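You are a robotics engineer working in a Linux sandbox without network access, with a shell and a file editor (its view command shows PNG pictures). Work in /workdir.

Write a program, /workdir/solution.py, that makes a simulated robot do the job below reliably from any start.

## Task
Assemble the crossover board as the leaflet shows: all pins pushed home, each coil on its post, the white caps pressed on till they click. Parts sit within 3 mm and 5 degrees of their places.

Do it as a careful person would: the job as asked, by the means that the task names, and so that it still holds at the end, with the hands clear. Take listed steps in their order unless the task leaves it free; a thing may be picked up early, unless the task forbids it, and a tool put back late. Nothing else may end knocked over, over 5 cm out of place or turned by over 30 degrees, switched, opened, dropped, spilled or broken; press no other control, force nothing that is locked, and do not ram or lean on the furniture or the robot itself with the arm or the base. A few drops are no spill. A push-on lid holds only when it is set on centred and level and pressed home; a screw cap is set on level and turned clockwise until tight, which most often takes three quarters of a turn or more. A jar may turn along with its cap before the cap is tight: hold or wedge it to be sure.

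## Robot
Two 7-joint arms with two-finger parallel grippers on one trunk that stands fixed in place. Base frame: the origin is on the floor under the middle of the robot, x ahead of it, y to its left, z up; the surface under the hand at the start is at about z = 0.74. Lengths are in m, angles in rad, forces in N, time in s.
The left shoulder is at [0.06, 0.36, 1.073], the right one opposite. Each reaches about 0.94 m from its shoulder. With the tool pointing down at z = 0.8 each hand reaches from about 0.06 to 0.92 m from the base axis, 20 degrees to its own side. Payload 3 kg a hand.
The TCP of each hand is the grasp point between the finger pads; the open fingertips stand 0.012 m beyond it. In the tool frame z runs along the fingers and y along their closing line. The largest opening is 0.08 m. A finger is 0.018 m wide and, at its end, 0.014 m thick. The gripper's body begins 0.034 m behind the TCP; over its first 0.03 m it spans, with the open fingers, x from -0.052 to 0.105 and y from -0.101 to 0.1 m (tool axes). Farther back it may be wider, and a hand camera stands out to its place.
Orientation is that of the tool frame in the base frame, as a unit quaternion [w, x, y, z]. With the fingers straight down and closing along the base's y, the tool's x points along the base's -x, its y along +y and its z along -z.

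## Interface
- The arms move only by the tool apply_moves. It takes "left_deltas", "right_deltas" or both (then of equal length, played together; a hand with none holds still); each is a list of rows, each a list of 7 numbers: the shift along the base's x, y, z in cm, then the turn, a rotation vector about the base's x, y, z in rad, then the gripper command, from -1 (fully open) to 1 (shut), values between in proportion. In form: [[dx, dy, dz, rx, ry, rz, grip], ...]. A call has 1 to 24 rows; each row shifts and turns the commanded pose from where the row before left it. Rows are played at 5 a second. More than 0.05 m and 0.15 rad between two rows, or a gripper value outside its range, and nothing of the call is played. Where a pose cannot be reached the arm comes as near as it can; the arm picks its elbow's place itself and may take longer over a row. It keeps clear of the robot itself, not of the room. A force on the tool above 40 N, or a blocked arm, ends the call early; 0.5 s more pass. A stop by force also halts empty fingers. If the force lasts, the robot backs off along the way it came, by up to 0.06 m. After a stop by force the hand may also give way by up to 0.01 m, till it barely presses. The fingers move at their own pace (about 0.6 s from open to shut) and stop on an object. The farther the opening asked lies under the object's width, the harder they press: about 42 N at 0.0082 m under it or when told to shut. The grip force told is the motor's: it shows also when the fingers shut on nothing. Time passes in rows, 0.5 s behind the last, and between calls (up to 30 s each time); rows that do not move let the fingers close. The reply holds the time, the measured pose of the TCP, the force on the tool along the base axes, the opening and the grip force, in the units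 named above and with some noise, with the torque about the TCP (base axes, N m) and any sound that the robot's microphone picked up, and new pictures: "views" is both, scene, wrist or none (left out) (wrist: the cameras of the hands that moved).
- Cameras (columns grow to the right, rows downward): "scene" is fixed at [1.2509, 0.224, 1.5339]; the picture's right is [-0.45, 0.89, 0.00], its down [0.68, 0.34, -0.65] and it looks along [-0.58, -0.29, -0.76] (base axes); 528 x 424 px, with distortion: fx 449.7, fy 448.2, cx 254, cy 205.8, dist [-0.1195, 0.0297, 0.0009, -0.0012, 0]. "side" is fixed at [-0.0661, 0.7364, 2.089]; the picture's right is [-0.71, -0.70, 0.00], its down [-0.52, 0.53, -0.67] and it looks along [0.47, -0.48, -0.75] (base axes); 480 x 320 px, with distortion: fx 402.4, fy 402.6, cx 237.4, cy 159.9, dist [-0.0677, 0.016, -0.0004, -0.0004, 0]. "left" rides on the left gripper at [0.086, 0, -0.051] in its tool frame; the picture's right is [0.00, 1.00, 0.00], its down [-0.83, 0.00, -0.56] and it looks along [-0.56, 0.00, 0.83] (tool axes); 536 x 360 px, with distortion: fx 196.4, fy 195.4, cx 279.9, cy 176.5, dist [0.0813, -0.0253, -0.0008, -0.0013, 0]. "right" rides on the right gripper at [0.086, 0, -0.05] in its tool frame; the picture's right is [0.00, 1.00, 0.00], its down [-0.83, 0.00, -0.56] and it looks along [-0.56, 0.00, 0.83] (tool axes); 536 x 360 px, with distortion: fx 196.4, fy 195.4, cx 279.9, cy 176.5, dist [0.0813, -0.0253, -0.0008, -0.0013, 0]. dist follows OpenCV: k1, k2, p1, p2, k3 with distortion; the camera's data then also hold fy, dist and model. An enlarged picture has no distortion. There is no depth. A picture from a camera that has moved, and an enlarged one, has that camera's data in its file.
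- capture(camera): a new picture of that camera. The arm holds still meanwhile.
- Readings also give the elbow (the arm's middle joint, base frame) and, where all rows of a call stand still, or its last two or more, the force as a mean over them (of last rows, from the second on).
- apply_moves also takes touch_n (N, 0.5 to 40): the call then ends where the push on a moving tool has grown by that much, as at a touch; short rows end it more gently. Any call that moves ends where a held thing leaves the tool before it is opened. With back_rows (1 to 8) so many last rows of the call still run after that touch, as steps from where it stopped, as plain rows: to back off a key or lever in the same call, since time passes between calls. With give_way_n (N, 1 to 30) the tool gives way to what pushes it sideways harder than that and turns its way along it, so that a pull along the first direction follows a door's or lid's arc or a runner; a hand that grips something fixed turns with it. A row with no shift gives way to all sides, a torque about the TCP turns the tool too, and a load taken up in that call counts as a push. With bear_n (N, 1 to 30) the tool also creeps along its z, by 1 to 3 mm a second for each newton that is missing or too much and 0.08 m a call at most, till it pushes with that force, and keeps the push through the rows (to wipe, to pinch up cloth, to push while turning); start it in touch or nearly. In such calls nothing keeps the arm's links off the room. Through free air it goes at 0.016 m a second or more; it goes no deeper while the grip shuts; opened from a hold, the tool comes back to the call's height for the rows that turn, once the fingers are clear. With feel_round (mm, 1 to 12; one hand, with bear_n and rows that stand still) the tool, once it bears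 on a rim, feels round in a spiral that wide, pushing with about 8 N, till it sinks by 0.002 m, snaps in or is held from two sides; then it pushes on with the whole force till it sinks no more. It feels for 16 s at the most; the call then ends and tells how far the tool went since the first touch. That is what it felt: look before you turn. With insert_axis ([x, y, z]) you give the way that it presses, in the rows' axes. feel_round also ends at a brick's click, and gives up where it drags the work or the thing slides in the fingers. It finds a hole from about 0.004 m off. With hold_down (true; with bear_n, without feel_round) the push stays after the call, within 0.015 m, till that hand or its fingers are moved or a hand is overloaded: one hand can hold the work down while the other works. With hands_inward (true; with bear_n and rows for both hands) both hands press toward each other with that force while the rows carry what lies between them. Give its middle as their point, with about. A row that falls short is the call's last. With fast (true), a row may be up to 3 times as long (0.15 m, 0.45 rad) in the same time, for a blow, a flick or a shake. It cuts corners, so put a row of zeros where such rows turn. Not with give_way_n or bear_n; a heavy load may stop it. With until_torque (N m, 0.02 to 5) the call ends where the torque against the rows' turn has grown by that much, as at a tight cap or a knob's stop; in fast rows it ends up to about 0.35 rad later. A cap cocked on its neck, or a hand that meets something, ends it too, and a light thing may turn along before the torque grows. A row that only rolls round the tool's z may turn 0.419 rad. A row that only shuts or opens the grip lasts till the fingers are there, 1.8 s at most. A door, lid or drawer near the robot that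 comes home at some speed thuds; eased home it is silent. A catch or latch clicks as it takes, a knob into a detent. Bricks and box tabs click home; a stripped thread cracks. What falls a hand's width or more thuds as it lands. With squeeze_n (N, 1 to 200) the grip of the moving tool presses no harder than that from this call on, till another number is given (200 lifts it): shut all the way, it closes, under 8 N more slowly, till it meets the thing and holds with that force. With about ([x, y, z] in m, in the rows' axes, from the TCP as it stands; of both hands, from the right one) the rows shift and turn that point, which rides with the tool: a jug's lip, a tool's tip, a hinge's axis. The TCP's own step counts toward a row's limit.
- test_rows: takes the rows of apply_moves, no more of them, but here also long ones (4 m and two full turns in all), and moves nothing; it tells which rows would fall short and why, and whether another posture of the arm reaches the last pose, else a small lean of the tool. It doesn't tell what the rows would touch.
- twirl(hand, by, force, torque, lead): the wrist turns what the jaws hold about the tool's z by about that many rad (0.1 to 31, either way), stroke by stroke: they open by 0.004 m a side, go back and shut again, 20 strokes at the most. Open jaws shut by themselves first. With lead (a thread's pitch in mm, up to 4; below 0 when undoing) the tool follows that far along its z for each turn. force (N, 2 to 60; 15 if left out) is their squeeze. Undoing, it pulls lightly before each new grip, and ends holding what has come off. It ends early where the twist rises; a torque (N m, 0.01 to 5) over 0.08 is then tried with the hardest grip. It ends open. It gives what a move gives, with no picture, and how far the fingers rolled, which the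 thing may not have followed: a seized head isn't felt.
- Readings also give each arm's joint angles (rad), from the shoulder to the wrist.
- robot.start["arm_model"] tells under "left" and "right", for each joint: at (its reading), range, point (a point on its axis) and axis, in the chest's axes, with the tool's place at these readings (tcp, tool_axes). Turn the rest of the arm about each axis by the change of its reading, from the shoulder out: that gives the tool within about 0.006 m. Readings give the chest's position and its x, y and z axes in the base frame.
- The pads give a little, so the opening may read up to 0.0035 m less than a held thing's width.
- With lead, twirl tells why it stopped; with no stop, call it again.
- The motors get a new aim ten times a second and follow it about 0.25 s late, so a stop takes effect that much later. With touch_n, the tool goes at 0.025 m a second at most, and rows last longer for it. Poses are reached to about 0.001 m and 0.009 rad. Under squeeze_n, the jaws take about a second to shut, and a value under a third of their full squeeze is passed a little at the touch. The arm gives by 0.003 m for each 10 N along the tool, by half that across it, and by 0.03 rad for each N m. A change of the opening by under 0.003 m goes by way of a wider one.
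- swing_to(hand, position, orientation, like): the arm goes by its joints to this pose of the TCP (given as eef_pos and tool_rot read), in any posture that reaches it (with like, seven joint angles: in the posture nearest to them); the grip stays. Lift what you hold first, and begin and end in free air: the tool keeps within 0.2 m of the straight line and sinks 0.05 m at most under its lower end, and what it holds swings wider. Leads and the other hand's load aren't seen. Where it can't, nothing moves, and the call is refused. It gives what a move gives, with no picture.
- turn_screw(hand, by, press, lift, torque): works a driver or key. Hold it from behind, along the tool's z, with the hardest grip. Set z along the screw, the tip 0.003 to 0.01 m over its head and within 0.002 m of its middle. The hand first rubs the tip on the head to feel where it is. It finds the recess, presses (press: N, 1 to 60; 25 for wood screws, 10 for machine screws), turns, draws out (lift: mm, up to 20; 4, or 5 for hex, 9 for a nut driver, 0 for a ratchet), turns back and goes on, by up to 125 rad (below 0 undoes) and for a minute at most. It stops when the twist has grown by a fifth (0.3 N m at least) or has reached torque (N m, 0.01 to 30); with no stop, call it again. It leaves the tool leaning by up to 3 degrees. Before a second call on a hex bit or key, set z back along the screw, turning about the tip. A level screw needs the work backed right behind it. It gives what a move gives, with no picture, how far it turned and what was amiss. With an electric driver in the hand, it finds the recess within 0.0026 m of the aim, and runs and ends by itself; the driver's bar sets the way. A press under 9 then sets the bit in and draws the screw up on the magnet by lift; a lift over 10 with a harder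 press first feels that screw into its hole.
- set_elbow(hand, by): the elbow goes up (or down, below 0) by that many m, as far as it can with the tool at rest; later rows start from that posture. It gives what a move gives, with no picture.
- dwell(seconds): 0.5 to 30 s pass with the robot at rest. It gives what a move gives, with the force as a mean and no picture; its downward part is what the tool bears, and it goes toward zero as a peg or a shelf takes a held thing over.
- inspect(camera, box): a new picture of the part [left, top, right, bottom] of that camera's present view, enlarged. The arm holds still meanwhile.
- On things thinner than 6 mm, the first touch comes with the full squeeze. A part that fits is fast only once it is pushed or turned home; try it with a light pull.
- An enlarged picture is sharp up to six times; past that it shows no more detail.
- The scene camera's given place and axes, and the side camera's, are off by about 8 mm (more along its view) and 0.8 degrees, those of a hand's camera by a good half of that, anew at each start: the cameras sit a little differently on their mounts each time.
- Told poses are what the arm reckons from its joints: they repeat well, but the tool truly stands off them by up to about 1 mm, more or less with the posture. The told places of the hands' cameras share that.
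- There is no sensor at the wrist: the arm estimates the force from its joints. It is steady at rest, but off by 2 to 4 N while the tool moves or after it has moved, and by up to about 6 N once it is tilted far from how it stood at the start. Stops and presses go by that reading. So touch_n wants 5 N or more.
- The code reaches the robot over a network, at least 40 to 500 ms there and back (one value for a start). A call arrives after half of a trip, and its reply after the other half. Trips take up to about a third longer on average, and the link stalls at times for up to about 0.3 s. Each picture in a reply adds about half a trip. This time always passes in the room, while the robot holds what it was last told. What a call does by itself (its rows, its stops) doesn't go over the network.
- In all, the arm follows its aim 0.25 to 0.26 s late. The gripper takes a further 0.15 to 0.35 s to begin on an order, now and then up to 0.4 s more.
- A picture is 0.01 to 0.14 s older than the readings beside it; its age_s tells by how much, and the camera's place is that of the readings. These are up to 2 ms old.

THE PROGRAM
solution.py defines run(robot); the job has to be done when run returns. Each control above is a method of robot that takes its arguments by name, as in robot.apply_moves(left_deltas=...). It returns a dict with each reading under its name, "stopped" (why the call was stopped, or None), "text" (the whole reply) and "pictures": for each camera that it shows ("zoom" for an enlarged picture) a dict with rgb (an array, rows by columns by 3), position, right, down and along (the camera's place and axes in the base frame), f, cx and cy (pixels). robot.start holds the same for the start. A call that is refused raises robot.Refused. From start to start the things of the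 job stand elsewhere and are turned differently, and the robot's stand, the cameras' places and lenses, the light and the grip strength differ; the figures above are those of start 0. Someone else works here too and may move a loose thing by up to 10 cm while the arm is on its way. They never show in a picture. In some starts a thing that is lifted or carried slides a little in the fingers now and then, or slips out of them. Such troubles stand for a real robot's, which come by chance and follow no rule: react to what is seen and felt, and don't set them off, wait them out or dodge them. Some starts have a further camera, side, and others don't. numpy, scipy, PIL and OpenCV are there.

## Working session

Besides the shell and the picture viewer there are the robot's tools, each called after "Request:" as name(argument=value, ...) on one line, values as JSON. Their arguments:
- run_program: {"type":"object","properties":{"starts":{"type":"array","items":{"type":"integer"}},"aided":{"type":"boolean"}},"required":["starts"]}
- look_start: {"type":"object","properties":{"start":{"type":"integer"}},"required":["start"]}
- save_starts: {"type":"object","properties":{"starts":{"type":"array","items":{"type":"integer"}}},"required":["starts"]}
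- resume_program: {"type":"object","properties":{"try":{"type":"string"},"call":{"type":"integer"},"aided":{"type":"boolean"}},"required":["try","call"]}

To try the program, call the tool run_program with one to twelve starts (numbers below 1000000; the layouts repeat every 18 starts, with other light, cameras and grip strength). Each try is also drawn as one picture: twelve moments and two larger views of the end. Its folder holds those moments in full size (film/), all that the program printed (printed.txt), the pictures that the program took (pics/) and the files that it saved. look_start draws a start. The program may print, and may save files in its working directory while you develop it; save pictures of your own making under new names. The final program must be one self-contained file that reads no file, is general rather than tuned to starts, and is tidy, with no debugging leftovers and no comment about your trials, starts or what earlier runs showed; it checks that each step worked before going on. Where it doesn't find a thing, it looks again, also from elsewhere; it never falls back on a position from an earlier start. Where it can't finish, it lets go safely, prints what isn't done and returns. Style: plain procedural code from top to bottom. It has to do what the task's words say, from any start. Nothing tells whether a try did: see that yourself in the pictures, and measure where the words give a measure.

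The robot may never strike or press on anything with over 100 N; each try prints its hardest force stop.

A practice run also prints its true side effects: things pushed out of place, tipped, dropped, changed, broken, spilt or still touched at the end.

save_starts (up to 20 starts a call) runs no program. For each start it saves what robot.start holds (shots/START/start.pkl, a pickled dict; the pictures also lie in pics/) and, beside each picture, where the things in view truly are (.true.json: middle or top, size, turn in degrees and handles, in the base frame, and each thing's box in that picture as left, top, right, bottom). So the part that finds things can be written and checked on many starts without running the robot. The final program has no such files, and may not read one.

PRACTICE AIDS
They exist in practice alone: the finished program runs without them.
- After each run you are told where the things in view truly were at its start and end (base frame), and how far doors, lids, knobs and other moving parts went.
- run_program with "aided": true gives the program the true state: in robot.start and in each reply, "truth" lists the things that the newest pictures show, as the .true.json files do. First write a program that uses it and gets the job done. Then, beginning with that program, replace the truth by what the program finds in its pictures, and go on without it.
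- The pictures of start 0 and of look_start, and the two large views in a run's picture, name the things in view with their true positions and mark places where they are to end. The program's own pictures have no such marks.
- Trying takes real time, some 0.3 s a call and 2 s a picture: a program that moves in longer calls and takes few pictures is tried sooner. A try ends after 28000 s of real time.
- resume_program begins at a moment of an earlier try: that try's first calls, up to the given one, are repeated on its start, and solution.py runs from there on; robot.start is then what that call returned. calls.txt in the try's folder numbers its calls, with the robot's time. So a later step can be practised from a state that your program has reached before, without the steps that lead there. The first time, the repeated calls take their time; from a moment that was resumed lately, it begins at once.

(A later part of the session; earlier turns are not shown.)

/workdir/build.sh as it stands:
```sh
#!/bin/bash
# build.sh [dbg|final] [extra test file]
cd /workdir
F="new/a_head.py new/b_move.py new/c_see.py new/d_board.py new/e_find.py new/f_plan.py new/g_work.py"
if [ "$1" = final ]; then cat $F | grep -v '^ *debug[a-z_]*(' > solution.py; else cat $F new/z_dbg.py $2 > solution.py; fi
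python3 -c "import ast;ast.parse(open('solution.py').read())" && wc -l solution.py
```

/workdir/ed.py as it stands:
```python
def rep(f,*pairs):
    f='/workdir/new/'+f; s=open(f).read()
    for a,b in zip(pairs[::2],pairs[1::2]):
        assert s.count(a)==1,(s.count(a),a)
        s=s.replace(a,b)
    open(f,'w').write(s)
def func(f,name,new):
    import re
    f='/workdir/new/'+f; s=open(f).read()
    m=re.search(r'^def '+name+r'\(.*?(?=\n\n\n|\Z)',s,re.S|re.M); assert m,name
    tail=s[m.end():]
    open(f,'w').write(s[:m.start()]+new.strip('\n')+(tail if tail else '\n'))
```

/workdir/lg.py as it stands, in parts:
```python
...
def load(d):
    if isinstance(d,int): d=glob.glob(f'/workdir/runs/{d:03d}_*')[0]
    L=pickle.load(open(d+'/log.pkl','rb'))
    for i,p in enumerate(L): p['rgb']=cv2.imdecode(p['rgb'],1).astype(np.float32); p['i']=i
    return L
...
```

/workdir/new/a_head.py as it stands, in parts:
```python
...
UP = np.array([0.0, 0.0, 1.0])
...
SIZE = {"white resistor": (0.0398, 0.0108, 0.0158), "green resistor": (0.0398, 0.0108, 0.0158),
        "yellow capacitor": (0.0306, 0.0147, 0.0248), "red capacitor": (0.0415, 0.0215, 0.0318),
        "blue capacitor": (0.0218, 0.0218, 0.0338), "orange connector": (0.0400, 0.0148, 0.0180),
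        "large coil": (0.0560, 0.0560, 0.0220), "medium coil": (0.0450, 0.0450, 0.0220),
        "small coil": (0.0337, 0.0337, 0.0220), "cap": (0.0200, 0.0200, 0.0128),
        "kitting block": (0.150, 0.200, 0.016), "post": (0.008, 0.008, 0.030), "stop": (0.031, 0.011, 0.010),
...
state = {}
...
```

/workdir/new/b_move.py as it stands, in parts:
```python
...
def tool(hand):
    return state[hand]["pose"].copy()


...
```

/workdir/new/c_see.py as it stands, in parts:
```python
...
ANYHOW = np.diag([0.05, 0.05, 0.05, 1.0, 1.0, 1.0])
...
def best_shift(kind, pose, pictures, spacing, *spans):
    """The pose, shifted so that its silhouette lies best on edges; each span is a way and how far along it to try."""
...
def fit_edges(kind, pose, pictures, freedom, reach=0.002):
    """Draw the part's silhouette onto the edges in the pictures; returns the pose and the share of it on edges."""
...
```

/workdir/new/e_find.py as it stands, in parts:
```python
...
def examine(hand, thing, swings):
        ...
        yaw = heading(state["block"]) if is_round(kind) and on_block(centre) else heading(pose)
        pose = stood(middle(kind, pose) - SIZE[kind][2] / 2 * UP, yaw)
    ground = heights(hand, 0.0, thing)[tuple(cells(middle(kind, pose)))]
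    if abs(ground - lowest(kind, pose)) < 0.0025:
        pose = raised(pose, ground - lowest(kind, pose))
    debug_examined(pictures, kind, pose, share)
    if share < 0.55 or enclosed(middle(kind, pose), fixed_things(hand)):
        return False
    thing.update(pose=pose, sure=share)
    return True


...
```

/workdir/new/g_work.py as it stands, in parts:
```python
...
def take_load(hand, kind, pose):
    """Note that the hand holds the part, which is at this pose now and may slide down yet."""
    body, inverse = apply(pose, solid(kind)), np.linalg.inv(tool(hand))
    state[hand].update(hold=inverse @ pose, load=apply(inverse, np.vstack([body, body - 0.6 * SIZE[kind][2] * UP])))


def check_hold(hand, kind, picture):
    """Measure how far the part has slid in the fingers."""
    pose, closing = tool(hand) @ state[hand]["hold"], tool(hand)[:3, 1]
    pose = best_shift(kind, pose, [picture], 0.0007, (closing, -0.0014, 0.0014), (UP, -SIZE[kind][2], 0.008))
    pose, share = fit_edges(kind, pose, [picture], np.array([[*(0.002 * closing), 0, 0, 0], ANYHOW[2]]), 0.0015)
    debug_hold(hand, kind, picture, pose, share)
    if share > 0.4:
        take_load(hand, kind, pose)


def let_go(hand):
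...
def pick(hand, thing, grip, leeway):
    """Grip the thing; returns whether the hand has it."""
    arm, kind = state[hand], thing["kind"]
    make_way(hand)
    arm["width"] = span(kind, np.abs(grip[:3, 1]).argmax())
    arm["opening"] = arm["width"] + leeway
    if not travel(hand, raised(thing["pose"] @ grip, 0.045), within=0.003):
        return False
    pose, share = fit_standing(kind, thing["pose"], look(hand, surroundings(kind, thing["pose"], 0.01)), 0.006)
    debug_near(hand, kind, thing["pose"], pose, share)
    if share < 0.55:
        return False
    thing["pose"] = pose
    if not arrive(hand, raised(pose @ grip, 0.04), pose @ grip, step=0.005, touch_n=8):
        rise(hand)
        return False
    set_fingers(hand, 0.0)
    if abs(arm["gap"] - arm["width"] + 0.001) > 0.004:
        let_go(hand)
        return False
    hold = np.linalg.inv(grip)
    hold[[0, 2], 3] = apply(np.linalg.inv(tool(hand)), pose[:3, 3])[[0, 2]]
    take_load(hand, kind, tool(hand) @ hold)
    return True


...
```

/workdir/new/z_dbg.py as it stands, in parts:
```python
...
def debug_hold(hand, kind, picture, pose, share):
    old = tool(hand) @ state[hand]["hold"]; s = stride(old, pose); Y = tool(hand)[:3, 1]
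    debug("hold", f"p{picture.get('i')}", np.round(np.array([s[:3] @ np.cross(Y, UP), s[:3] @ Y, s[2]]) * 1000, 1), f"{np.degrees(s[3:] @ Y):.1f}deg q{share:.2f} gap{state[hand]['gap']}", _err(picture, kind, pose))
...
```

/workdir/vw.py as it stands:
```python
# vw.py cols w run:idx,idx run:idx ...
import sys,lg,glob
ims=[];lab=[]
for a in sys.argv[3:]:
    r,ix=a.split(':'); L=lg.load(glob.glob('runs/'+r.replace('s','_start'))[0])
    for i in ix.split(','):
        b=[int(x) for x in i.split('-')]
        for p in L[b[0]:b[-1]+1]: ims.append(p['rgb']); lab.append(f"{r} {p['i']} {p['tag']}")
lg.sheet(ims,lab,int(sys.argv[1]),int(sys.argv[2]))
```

```bash
cd /workdir; cp -r new new_bak_020; python3 - <<'E'
from ed import *
func('g_work.py','check_hold','''
def check_hold(hand, kind, picture):
    """Measure how far the part has slid in the fingers; a long slide has to show plainly, under an upright hand."""
    before, closing = tool(hand) @ state[hand]["hold"], tool(hand)[:3, 1]
    pose = best_shift(kind, before, [picture], 0.0007, (closing, -0.0014, 0.0014), (UP, -SIZE[kind][2], 0.008))
    pose, share = fit_edges(kind, pose, [picture], np.array([[*(0.002 * closing), 0, 0, 0], ANYHOW[2]]), 0.0015)
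    debug_hold(hand, kind, picture, pose, share)
    if (share > 0.4 and abs(pose - before)[2, 3] < 0.0025) or (share > 0.75 and tool(hand)[2, 2] < -0.92):
        take_load(hand, kind, pose)
''')
rep('g_work.py','''    if share < 0.55:
        return False
    thing["pose"] = pose
''','''    if share < 0.45 or (share < 0.7 and "examined" not in thing):
        return False
    pose = thing["pose"] = pose if share >= 0.7 else thing["pose"]
''')
rep('e_find.py','thing.update(pose=pose, sure=share)','thing.update(pose=pose, sure=share, examined=True)')
E
./build.sh dbg; awk 'length>120' new/[a-g]_*.py | wc -l; awk 'length>120 {print FILENAME": "length": "$0}' new/[a-g]_*.py | grep -v debug
```

```text
1468 solution.py
17
new/a_head.py: 123: COLOUR = {**dict.fromkeys(["white resistor", "cap", "post", "stop", "silver disc"], WHITE), **dict.fromkeys(COILS, COPPER),
new/c_see.py: 121:         cv2.fillConvexPoly(mask, cv2.convexHull(np.rint(project(picture, points).clip(-9999, 9999)).astype(np.int32)), 1)
new/c_see.py: 129:         if cv2.contourArea(outline) > 30 and 0 < x.min() < x.max() < mask.shape[1] - 1 and 0 < y.min() < y.max() < len(mask) - 1:
new/c_see.py: 129:     return points, project(picture, apply(pose, points)), along[:, ::-1] * [1, -1] / np.linalg.norm(along, axis=1, keepdims=True)
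new/c_see.py: 126:         shifts = (shifts[:, None] + np.outer(np.linspace(first, last, int((last - first) / spacing) + 2), way)).reshape(-1, 3)
new/d_board.py: 121:         pad = cv2.GaussianBlur(np.select([r < 0.0018, r < 0.0034], [-1.0, 1.0], ground).astype(np.float32), (0, 0), blur)
new/e_find.py: 129:     size = np.array(cv2.minAreaRect(blob[:, :2].copy())[1]) * pixel_size(picture, cast(picture, blob_middle(blob), TABLE + 0.02))
new/e_find.py: 124:     seen = [[c for c in (mark_contrast(picture, kind, trial) for picture in pictures) if c is not None] for trial in trials]
new/e_find.py: 123:                 forget(*[other for other in state["loose"] if not other["sure"] and COLOUR[other["kind"]] == COLOUR[kind]])
new/f_plan.py: 133:     for aims, leeway in (seat_goals, ROOMY), (standing_goals, ROOMY), (lying_goals, ROOMY), (open_goals, ROOMY), (open_goals, TIGHT):
new/f_plan.py: 122:                 choices += [(cost + 0.0005 * (twist(hand, tip) - 0.6) ** 2, hand, tip, 0.024 * way) for tip in tips[good]]
new/g_work.py: 125:     return (apply(pose, corners(kind))[:, None] + around([0, 0, -margin - below], margin, 2 * margin + below)).reshape(-1, 3)
new/g_work.py: 121:     """Set the held part into the goal, and press if that is its home; returns how far it is short, or None if not in."""
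new/g_work.py: 125:         if not rise(hand) or not move(hand, *route(hand, tool(hand), aim @ np.linalg.inv(arm["hold"]))) or not holding(hand):
new/g_work.py: 121:         short = press_home(hand, kind, goal, (thing["pose"] - goal)[2, 3]) if was_in else deliver(hand, kind, goal, home)
```

```bash
cd /workdir; ls shots | tr '\n' ' '; ls shots/3 shots/3/pics; python3 - <<'E'
import json,glob
f=sorted(glob.glob('shots/3/**/*scene*.true.json',recursive=True))[0]
d=json.load(open(f)); print(type(d), d.keys() if isinstance(d,dict) else len(d))
t=d['things'] if isinstance(d,dict) else d
for x in t: print({k:v for k,v in x.items() if k in('name','centre','yaw','goal','place','target')}, [k for k in x])
E
```

```text
0 1 10 11 12 13 14 15 16 17 2 3 4 5 6 7 8 9 shots/3:
pics
start.pkl

shots/3/pics:
000_left.json
000_left.png
000_left.true.json
000_right.json
000_right.png
000_right.true.json
000_scene.json
000_scene.png
000_scene.true.json
000_side.json
000_side.png
000_side.true.json
<class 'dict'> dict_keys(['time_s', 'things'])
{'name': 'large coil', 'centre': [0.812, 0.211, 0.751], 'yaw': -79.0} ['name', 'centre', 'size', 'yaw', 'tilt', 'foot_top_z', 'box']
{'name': 'small coil', 'centre': [0.707, 0.192, 0.751], 'yaw': -54.0} ['name', 'centre', 'size', 'yaw', 'tilt', 'foot_top_z', 'box']
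{'name': 'medium coil', 'centre': [0.602, 0.15, 0.751], 'yaw': -108.0} ['name', 'centre', 'size', 'yaw', 'tilt', 'foot_top_z', 'box']
{'name': 'white resistor', 'centre': [0.652, -0.219, 0.76], 'yaw': -127.0} ['name', 'centre', 'size', 'yaw', 'tilt', 'foot_top_z', 'box']
{'name': 'green resistor', 'centre': [0.646, -0.309, 0.76], 'yaw': -127.0} ['name', 'centre', 'size', 'yaw', 'tilt', 'foot_top_z', 'box']
{'name': 'white resistor', 'centre': [0.606, -0.279, 0.76], 'yaw': -127.0} ['name', 'centre', 'size', 'yaw', 'tilt', 'foot_top_z', 'box']
{'name': 'red capacitor', 'centre': [0.771, -0.309, 0.768], 'yaw': -127.0} ['name', 'centre', 'size', 'yaw', 'tilt', 'foot_top_z', 'box']
{'name': 'yellow capacitor', 'centre': [0.692, -0.249, 0.765], 'yaw': -127.0} ['name', 'centre', 'size', 'yaw', 'tilt', 'foot_top_z', 'box']
{'name': 'blue capacitor', 'centre': [0.725, -0.37, 0.769], 'yaw': -127.0} ['name', 'centre', 'size', 'yaw', 'tilt', 'foot_top_z', 'box']
{'name': 'yellow capacitor', 'centre': [0.686, -0.34, 0.765], 'yaw': -127.0} ['name', 'centre', 'size', 'yaw', 'tilt', 'foot_top_z', 'box']
{'name': 'orange connector', 'centre': [0.731, -0.279, 0.761], 'yaw': -127.0} ['name', 'centre', 'size', 'yaw', 'tilt', 'foot_top_z', 'box']
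{'name': 'coil cap', 'centre': [0.724, 0.247, 0.746], 'yaw': -61.0} ['name', 'centre', 'size', 'yaw', 'tilt', 'foot_top_z', 'box']
{'name': 'coil cap', 'centre': [0.582, 0.249, 0.746], 'yaw': -109.0} ['name', 'centre', 'size', 'yaw', 'tilt', 'foot_top_z', 'box']
{'name': 'coil cap', 'centre': [0.634, 0.273, 0.746], 'yaw': -83.0} ['name', 'centre', 'size', 'yaw', 'tilt', 'foot_top_z', 'box']
{'name': 'kitting block', 'centre': [0.689, -0.294, 0.748], 'yaw': -127.0} ['name', 'centre', 'size', 'yaw', 'tilt', 'foot_top_z', 'box']
{'name': 'crossover board', 'centre': [0.745, -0.005, 0.764], 'yaw': -90.0} ['name', 'centre', 'size', 'yaw', 'tilt', 'foot_top_z', 'box']
```

Request:
look_start(start=7)

```text
time: 0.0
left_eef_pos: [0.5902, 0.2585, 1.0315]
left_tool_rot: [0.0, -0.001, 1.0, 0.0]
left_contact_force: [0.0, 0.0, 0.0]
left_moment: [0.0, 0.0, 0.0]
left_finger_gap: 0.08
left_gripper_force: 0.0
left_joint angles: [0.12, 0.019, 0.07, 2.152, -0.002, 0.972, 0.192]
left_elbow: [0.1471, 0.3441, 1.3868]
right_eef_pos: [0.4661, -0.2409, 1.0137]
right_tool_rot: [0.0, -0.001, 1.0, 0.0]
right_contact_force: [0.0, 0.0, 0.0]
right_moment: [0.0, 0.0, 0.0]
right_finger_gap: 0.08
right_gripper_force: 0.1
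right_joint angles: [0.148, -0.304, 0.136, 2.555, 0.052, 0.888, 0.244]
right_elbow: [0.042, -0.351, 1.399]
chest position: [0.0, 0.0, 1.073]
chest axes: [[1.0, 0.0004, 0.0], [-0.0004, 1.0, 0.0], [0.0, 0.0, 1.0]]
pictures: runs/020_start7/pics/000_scene.png, runs/020_start7/pics/000_right.png, runs/020_start7/pics/000_left.png, runs/020_start7/pics/000_side.png
```

View /workdir/runs/020_start7/pics/000_left.png

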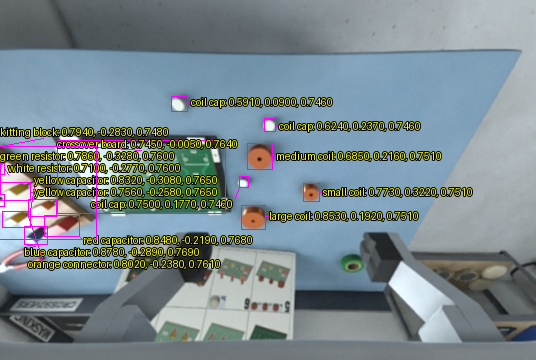

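```bash
cd /workdir; ls pics | head -50; ls -la pics | grep -i leaf; ls runs/00[1-3]* | head -40
```

```text
m.png
m0.png
m1.png
m2.png
runs/002_start2:
pics

runs/003_start0:
calls.txt
film
film.png
log.pkl
pics
printed.txt
solution.py
```

```bash
cd /workdir; ls runs | head -20; cat runs/003_start0/calls.txt | head -40; ls runs/003_start0/pics | head -40
```

```text
002_start2
003_start0
004_start0
005_start0
006_start0
007_start1
007_start2
007_start3
007_start4
008_start10
008_start11
008_start12
008_start13
008_start14
008_start5
008_start6
008_start7
008_start8
008_start9
009_start100
1 1.2 s apply_moves
2 4.0 s apply_moves
3 4.1 s capture
4 4.2 s inspect
5 4.4 s inspect
6 4.6 s inspect
7 4.7 s inspect
8 4.9 s inspect
9 7.3 s apply_moves
10 7.4 s capture
11 7.5 s inspect
12 10.5 s apply_moves
13 10.6 s capture
14 10.8 s inspect
000_left.json
000_left.png
000_right.json
000_right.png
000_scene.json
000_scene.png
000_side.json
000_side.png
003_right.json
003_right.png
004_zoom.json
004_zoom.png
005_zoom.json
005_zoom.png
006_zoom.json
006_zoom.png
007_zoom.json
007_zoom.png
008_zoom.json
008_zoom.png
011_right.json
011_right.png
012_zoom.json
012_zoom.png
014_right.json
014_right.png
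015_zoom.json
015_zoom.png
```

```bash
cd /workdir; python3 - <<'E'
import cv2,glob,numpy as np
fs=sorted(glob.glob('runs/003_start0/pics/0*_zoom.png'))
ims=[cv2.resize(cv2.imread(f),(536,360)) for f in fs]
while len(ims)%3: ims.append(np.zeros_like(ims[0]))
cv2.imwrite('pics/m.png',np.vstack([np.hstack(ims[i:i+3]) for i in range(0,len(ims),3)]))
print(fs)
E
```

```text
['runs/003_start0/pics/004_zoom.png', 'runs/003_start0/pics/005_zoom.png', 'runs/003_start0/pics/006_zoom.png', 'runs/003_start0/pics/007_zoom.png', 'runs/003_start0/pics/008_zoom.png', 'runs/003_start0/pics/012_zoom.png', 'runs/003_start0/pics/015_zoom.png']
```

View /workdir/pics/m.png

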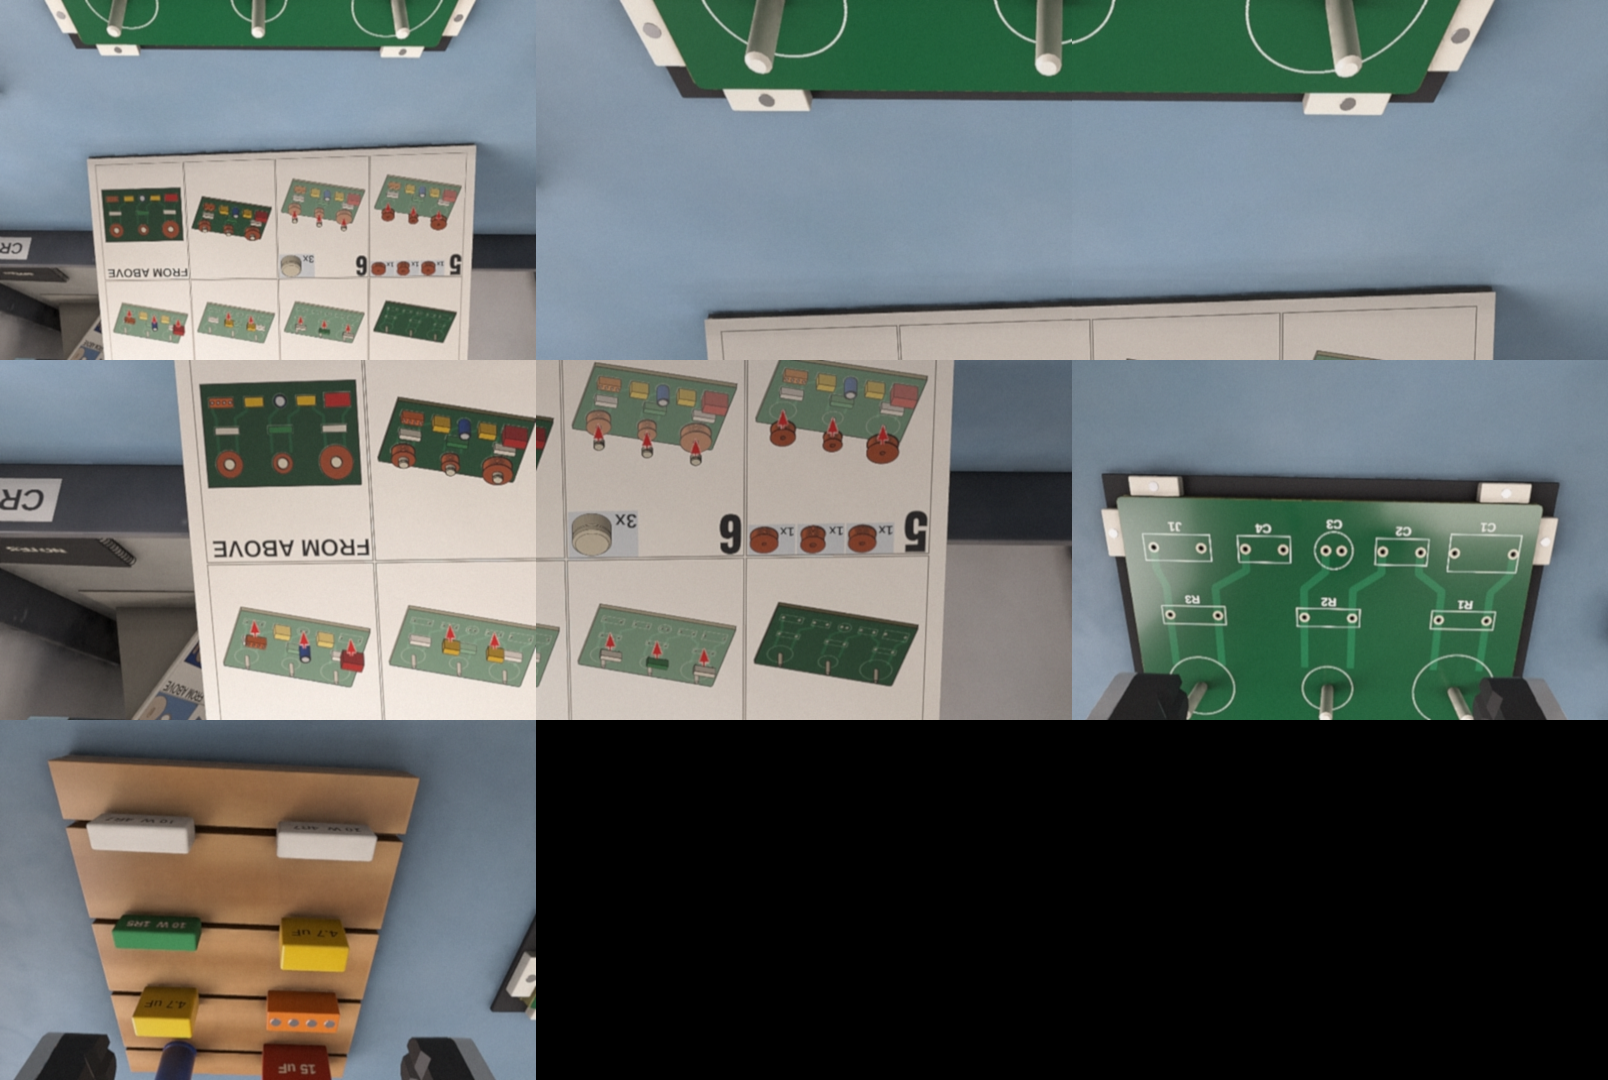

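```bash
cd /workdir; python3 - <<'E'
import json,glob
for s in range(18):
    d=json.load(open(f'shots/{s}/pics/000_scene.true.json'))['things']
    print(s,[(x['name'][:6],x['yaw']) for x in d if x['name'] in('orange connector','blue capacitor','kitting block','crossover board')])
E
grep -h "examined.*\(orange\|blue\)" runs/018_start23[2-9]/trace.txt | cut -c1-60 | head -3; grep "examined.*\(orange\|blue\)" runs/018_start2*/trace.txt | cut -c1-70 | head -30
```

```text
0 [('blue c', -92.0), ('orange', -92.0), ('kittin', -92.0), ('crosso', -90.0)]
1 [('blue c', -82.0), ('orange', -82.0), ('kittin', -82.0), ('crosso', -90.0)]
2 [('blue c', -112.0), ('orange', -112.0), ('kittin', -112.0), ('crosso', -90.0)]
3 [('blue c', -127.0), ('orange', -127.0), ('kittin', -127.0), ('crosso', -90.0)]
4 [('blue c', -74.0), ('orange', -74.0), ('kittin', -74.0), ('crosso', -90.0)]
5 [('blue c', -79.0), ('orange', -79.0), ('crosso', -90.0)]
6 [('blue c', -96.0), ('orange', -96.0), ('kittin', -96.0), ('crosso', -90.0)]
7 [('blue c', -67.0), ('orange', -67.0), ('crosso', -90.0), ('kittin', -67.0)]
8 [('blue c', -95.0), ('orange', -95.0), ('kittin', -95.0), ('crosso', -90.0)]
9 [('blue c', -90.0), ('orange', -90.0), ('kittin', -90.0), ('crosso', -90.0)]
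10 [('blue c', -82.0), ('orange', -82.0), ('kittin', -82.0), ('crosso', -90.0)]
11 [('blue c', -78.0), ('orange', -78.0), ('kittin', -78.0), ('crosso', -90.0)]
12 [('blue c', -90.0), ('orange', -90.0), ('kittin', -90.0), ('crosso', -90.0)]
13 [('blue c', -91.0), ('orange', -91.0), ('kittin', -91.0), ('crosso', -90.0)]
14 [('blue c', -112.0), ('orange', -112.0), ('kittin', -112.0), ('crosso', -90.0)]
15 [('blue c', -98.0), ('orange', -98.0), ('kittin', -98.0)]
16 [('blue c', -95.0), ('orange', -95.0), ('crosso', -90.0), ('kittin', -95.0)]
17 [('blue c', -66.0), ('orange', -66.0), ('crosso', -90.0), ('kittin', -66.0)]
[242] examined p35 blue capacitor [ 0.7278 -0.2007  0.751 ] 
[285] examined p41 blue capacitor [ 0.55   -0.2314  0.751 ] 
[346] examined p47 blue capacitor [ 0.6467 -0.2588  0.773 ] 
runs/018_start232/trace.txt:[242] examined p35 blue capacitor [ 0.7278
runs/018_start232/trace.txt:[285] examined p41 blue capacitor [ 0.55  
runs/018_start232/trace.txt:[346] examined p47 blue capacitor [ 0.6467
runs/018_start233/trace.txt:[376] examined p56 blue capacitor [ 0.915 
runs/018_start233/trace.txt:[419] examined p62 blue capacitor [ 0.6019
runs/018_start233/trace.txt:[488] examined p68 blue capacitor [ 0.6957
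runs/018_start235/trace.txt:[475] examined p69 blue capacitor [ 0.712 
runs/018_start235/trace.txt:[521] examined p75 blue capacitor [ 0.6019
runs/018_start235/trace.txt:[577] examined p81 blue capacitor [ 0.6439
runs/018_start236/trace.txt:[736] examined p93 blue capacitor [ 0.7017
runs/018_start236/trace.txt:[786] examined p99 blue capacitor [ 0.6246
runs/018_start237/trace.txt:[433] examined p64 orange connector [ 0.82
runs/018_start237/trace.txt:[465] examined p70 orange connector [ 0.60
runs/018_start237/trace.txt:[528] examined p76 orange connector [ 0.65
runs/018_start238/trace.txt:[459] examined p69 blue capacitor [ 0.7381
runs/018_start238/trace.txt:[492] examined p75 blue capacitor [ 0.6006
runs/018_start238/trace.txt:[552] examined p81 blue capacitor [ 0.6859
runs/018_start240/trace.txt:[403] examined p60 orange connector [ 0.71
runs/018_start240/trace.txt:[433] examined p66 orange connector [ 0.56
runs/018_start240/trace.txt:[481] examined p72 orange connector [ 0.58
runs/018_start241/trace.txt:[264] examined p42 orange connector [ 0.77
runs/018_start241/trace.txt:[294] examined p48 orange connector [ 0.60
runs/018_start241/trace.txt:[363] examined p54 orange connector [ 0.70
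runs/018_start241/trace.txt:[411] examined p62 blue capacitor [ 0.7363
runs/018_start241/trace.txt:[448] examined p68 blue capacitor [ 0.5984
runs/018_start241/trace.txt:[512] examined p74 blue capacitor [ 0.7095
runs/018_start243/trace.txt:[332] examined p51 blue capacitor [ 0.7315
runs/018_start243/trace.txt:[496] examined p64 blue capacitor [ 0.7275
runs/018_start243/trace.txt:[567] examined p70 blue capacitor [ 0.6164
```

```bash
cd /workdir; python3 vw.py 4 400 018s237:64-66 018s237:70-72 018s237:76-78 018s240:66-68 018s241:54-56 018s238:75-77 018s238:81-83 018s232:47-49
```

```text
(no output)
```

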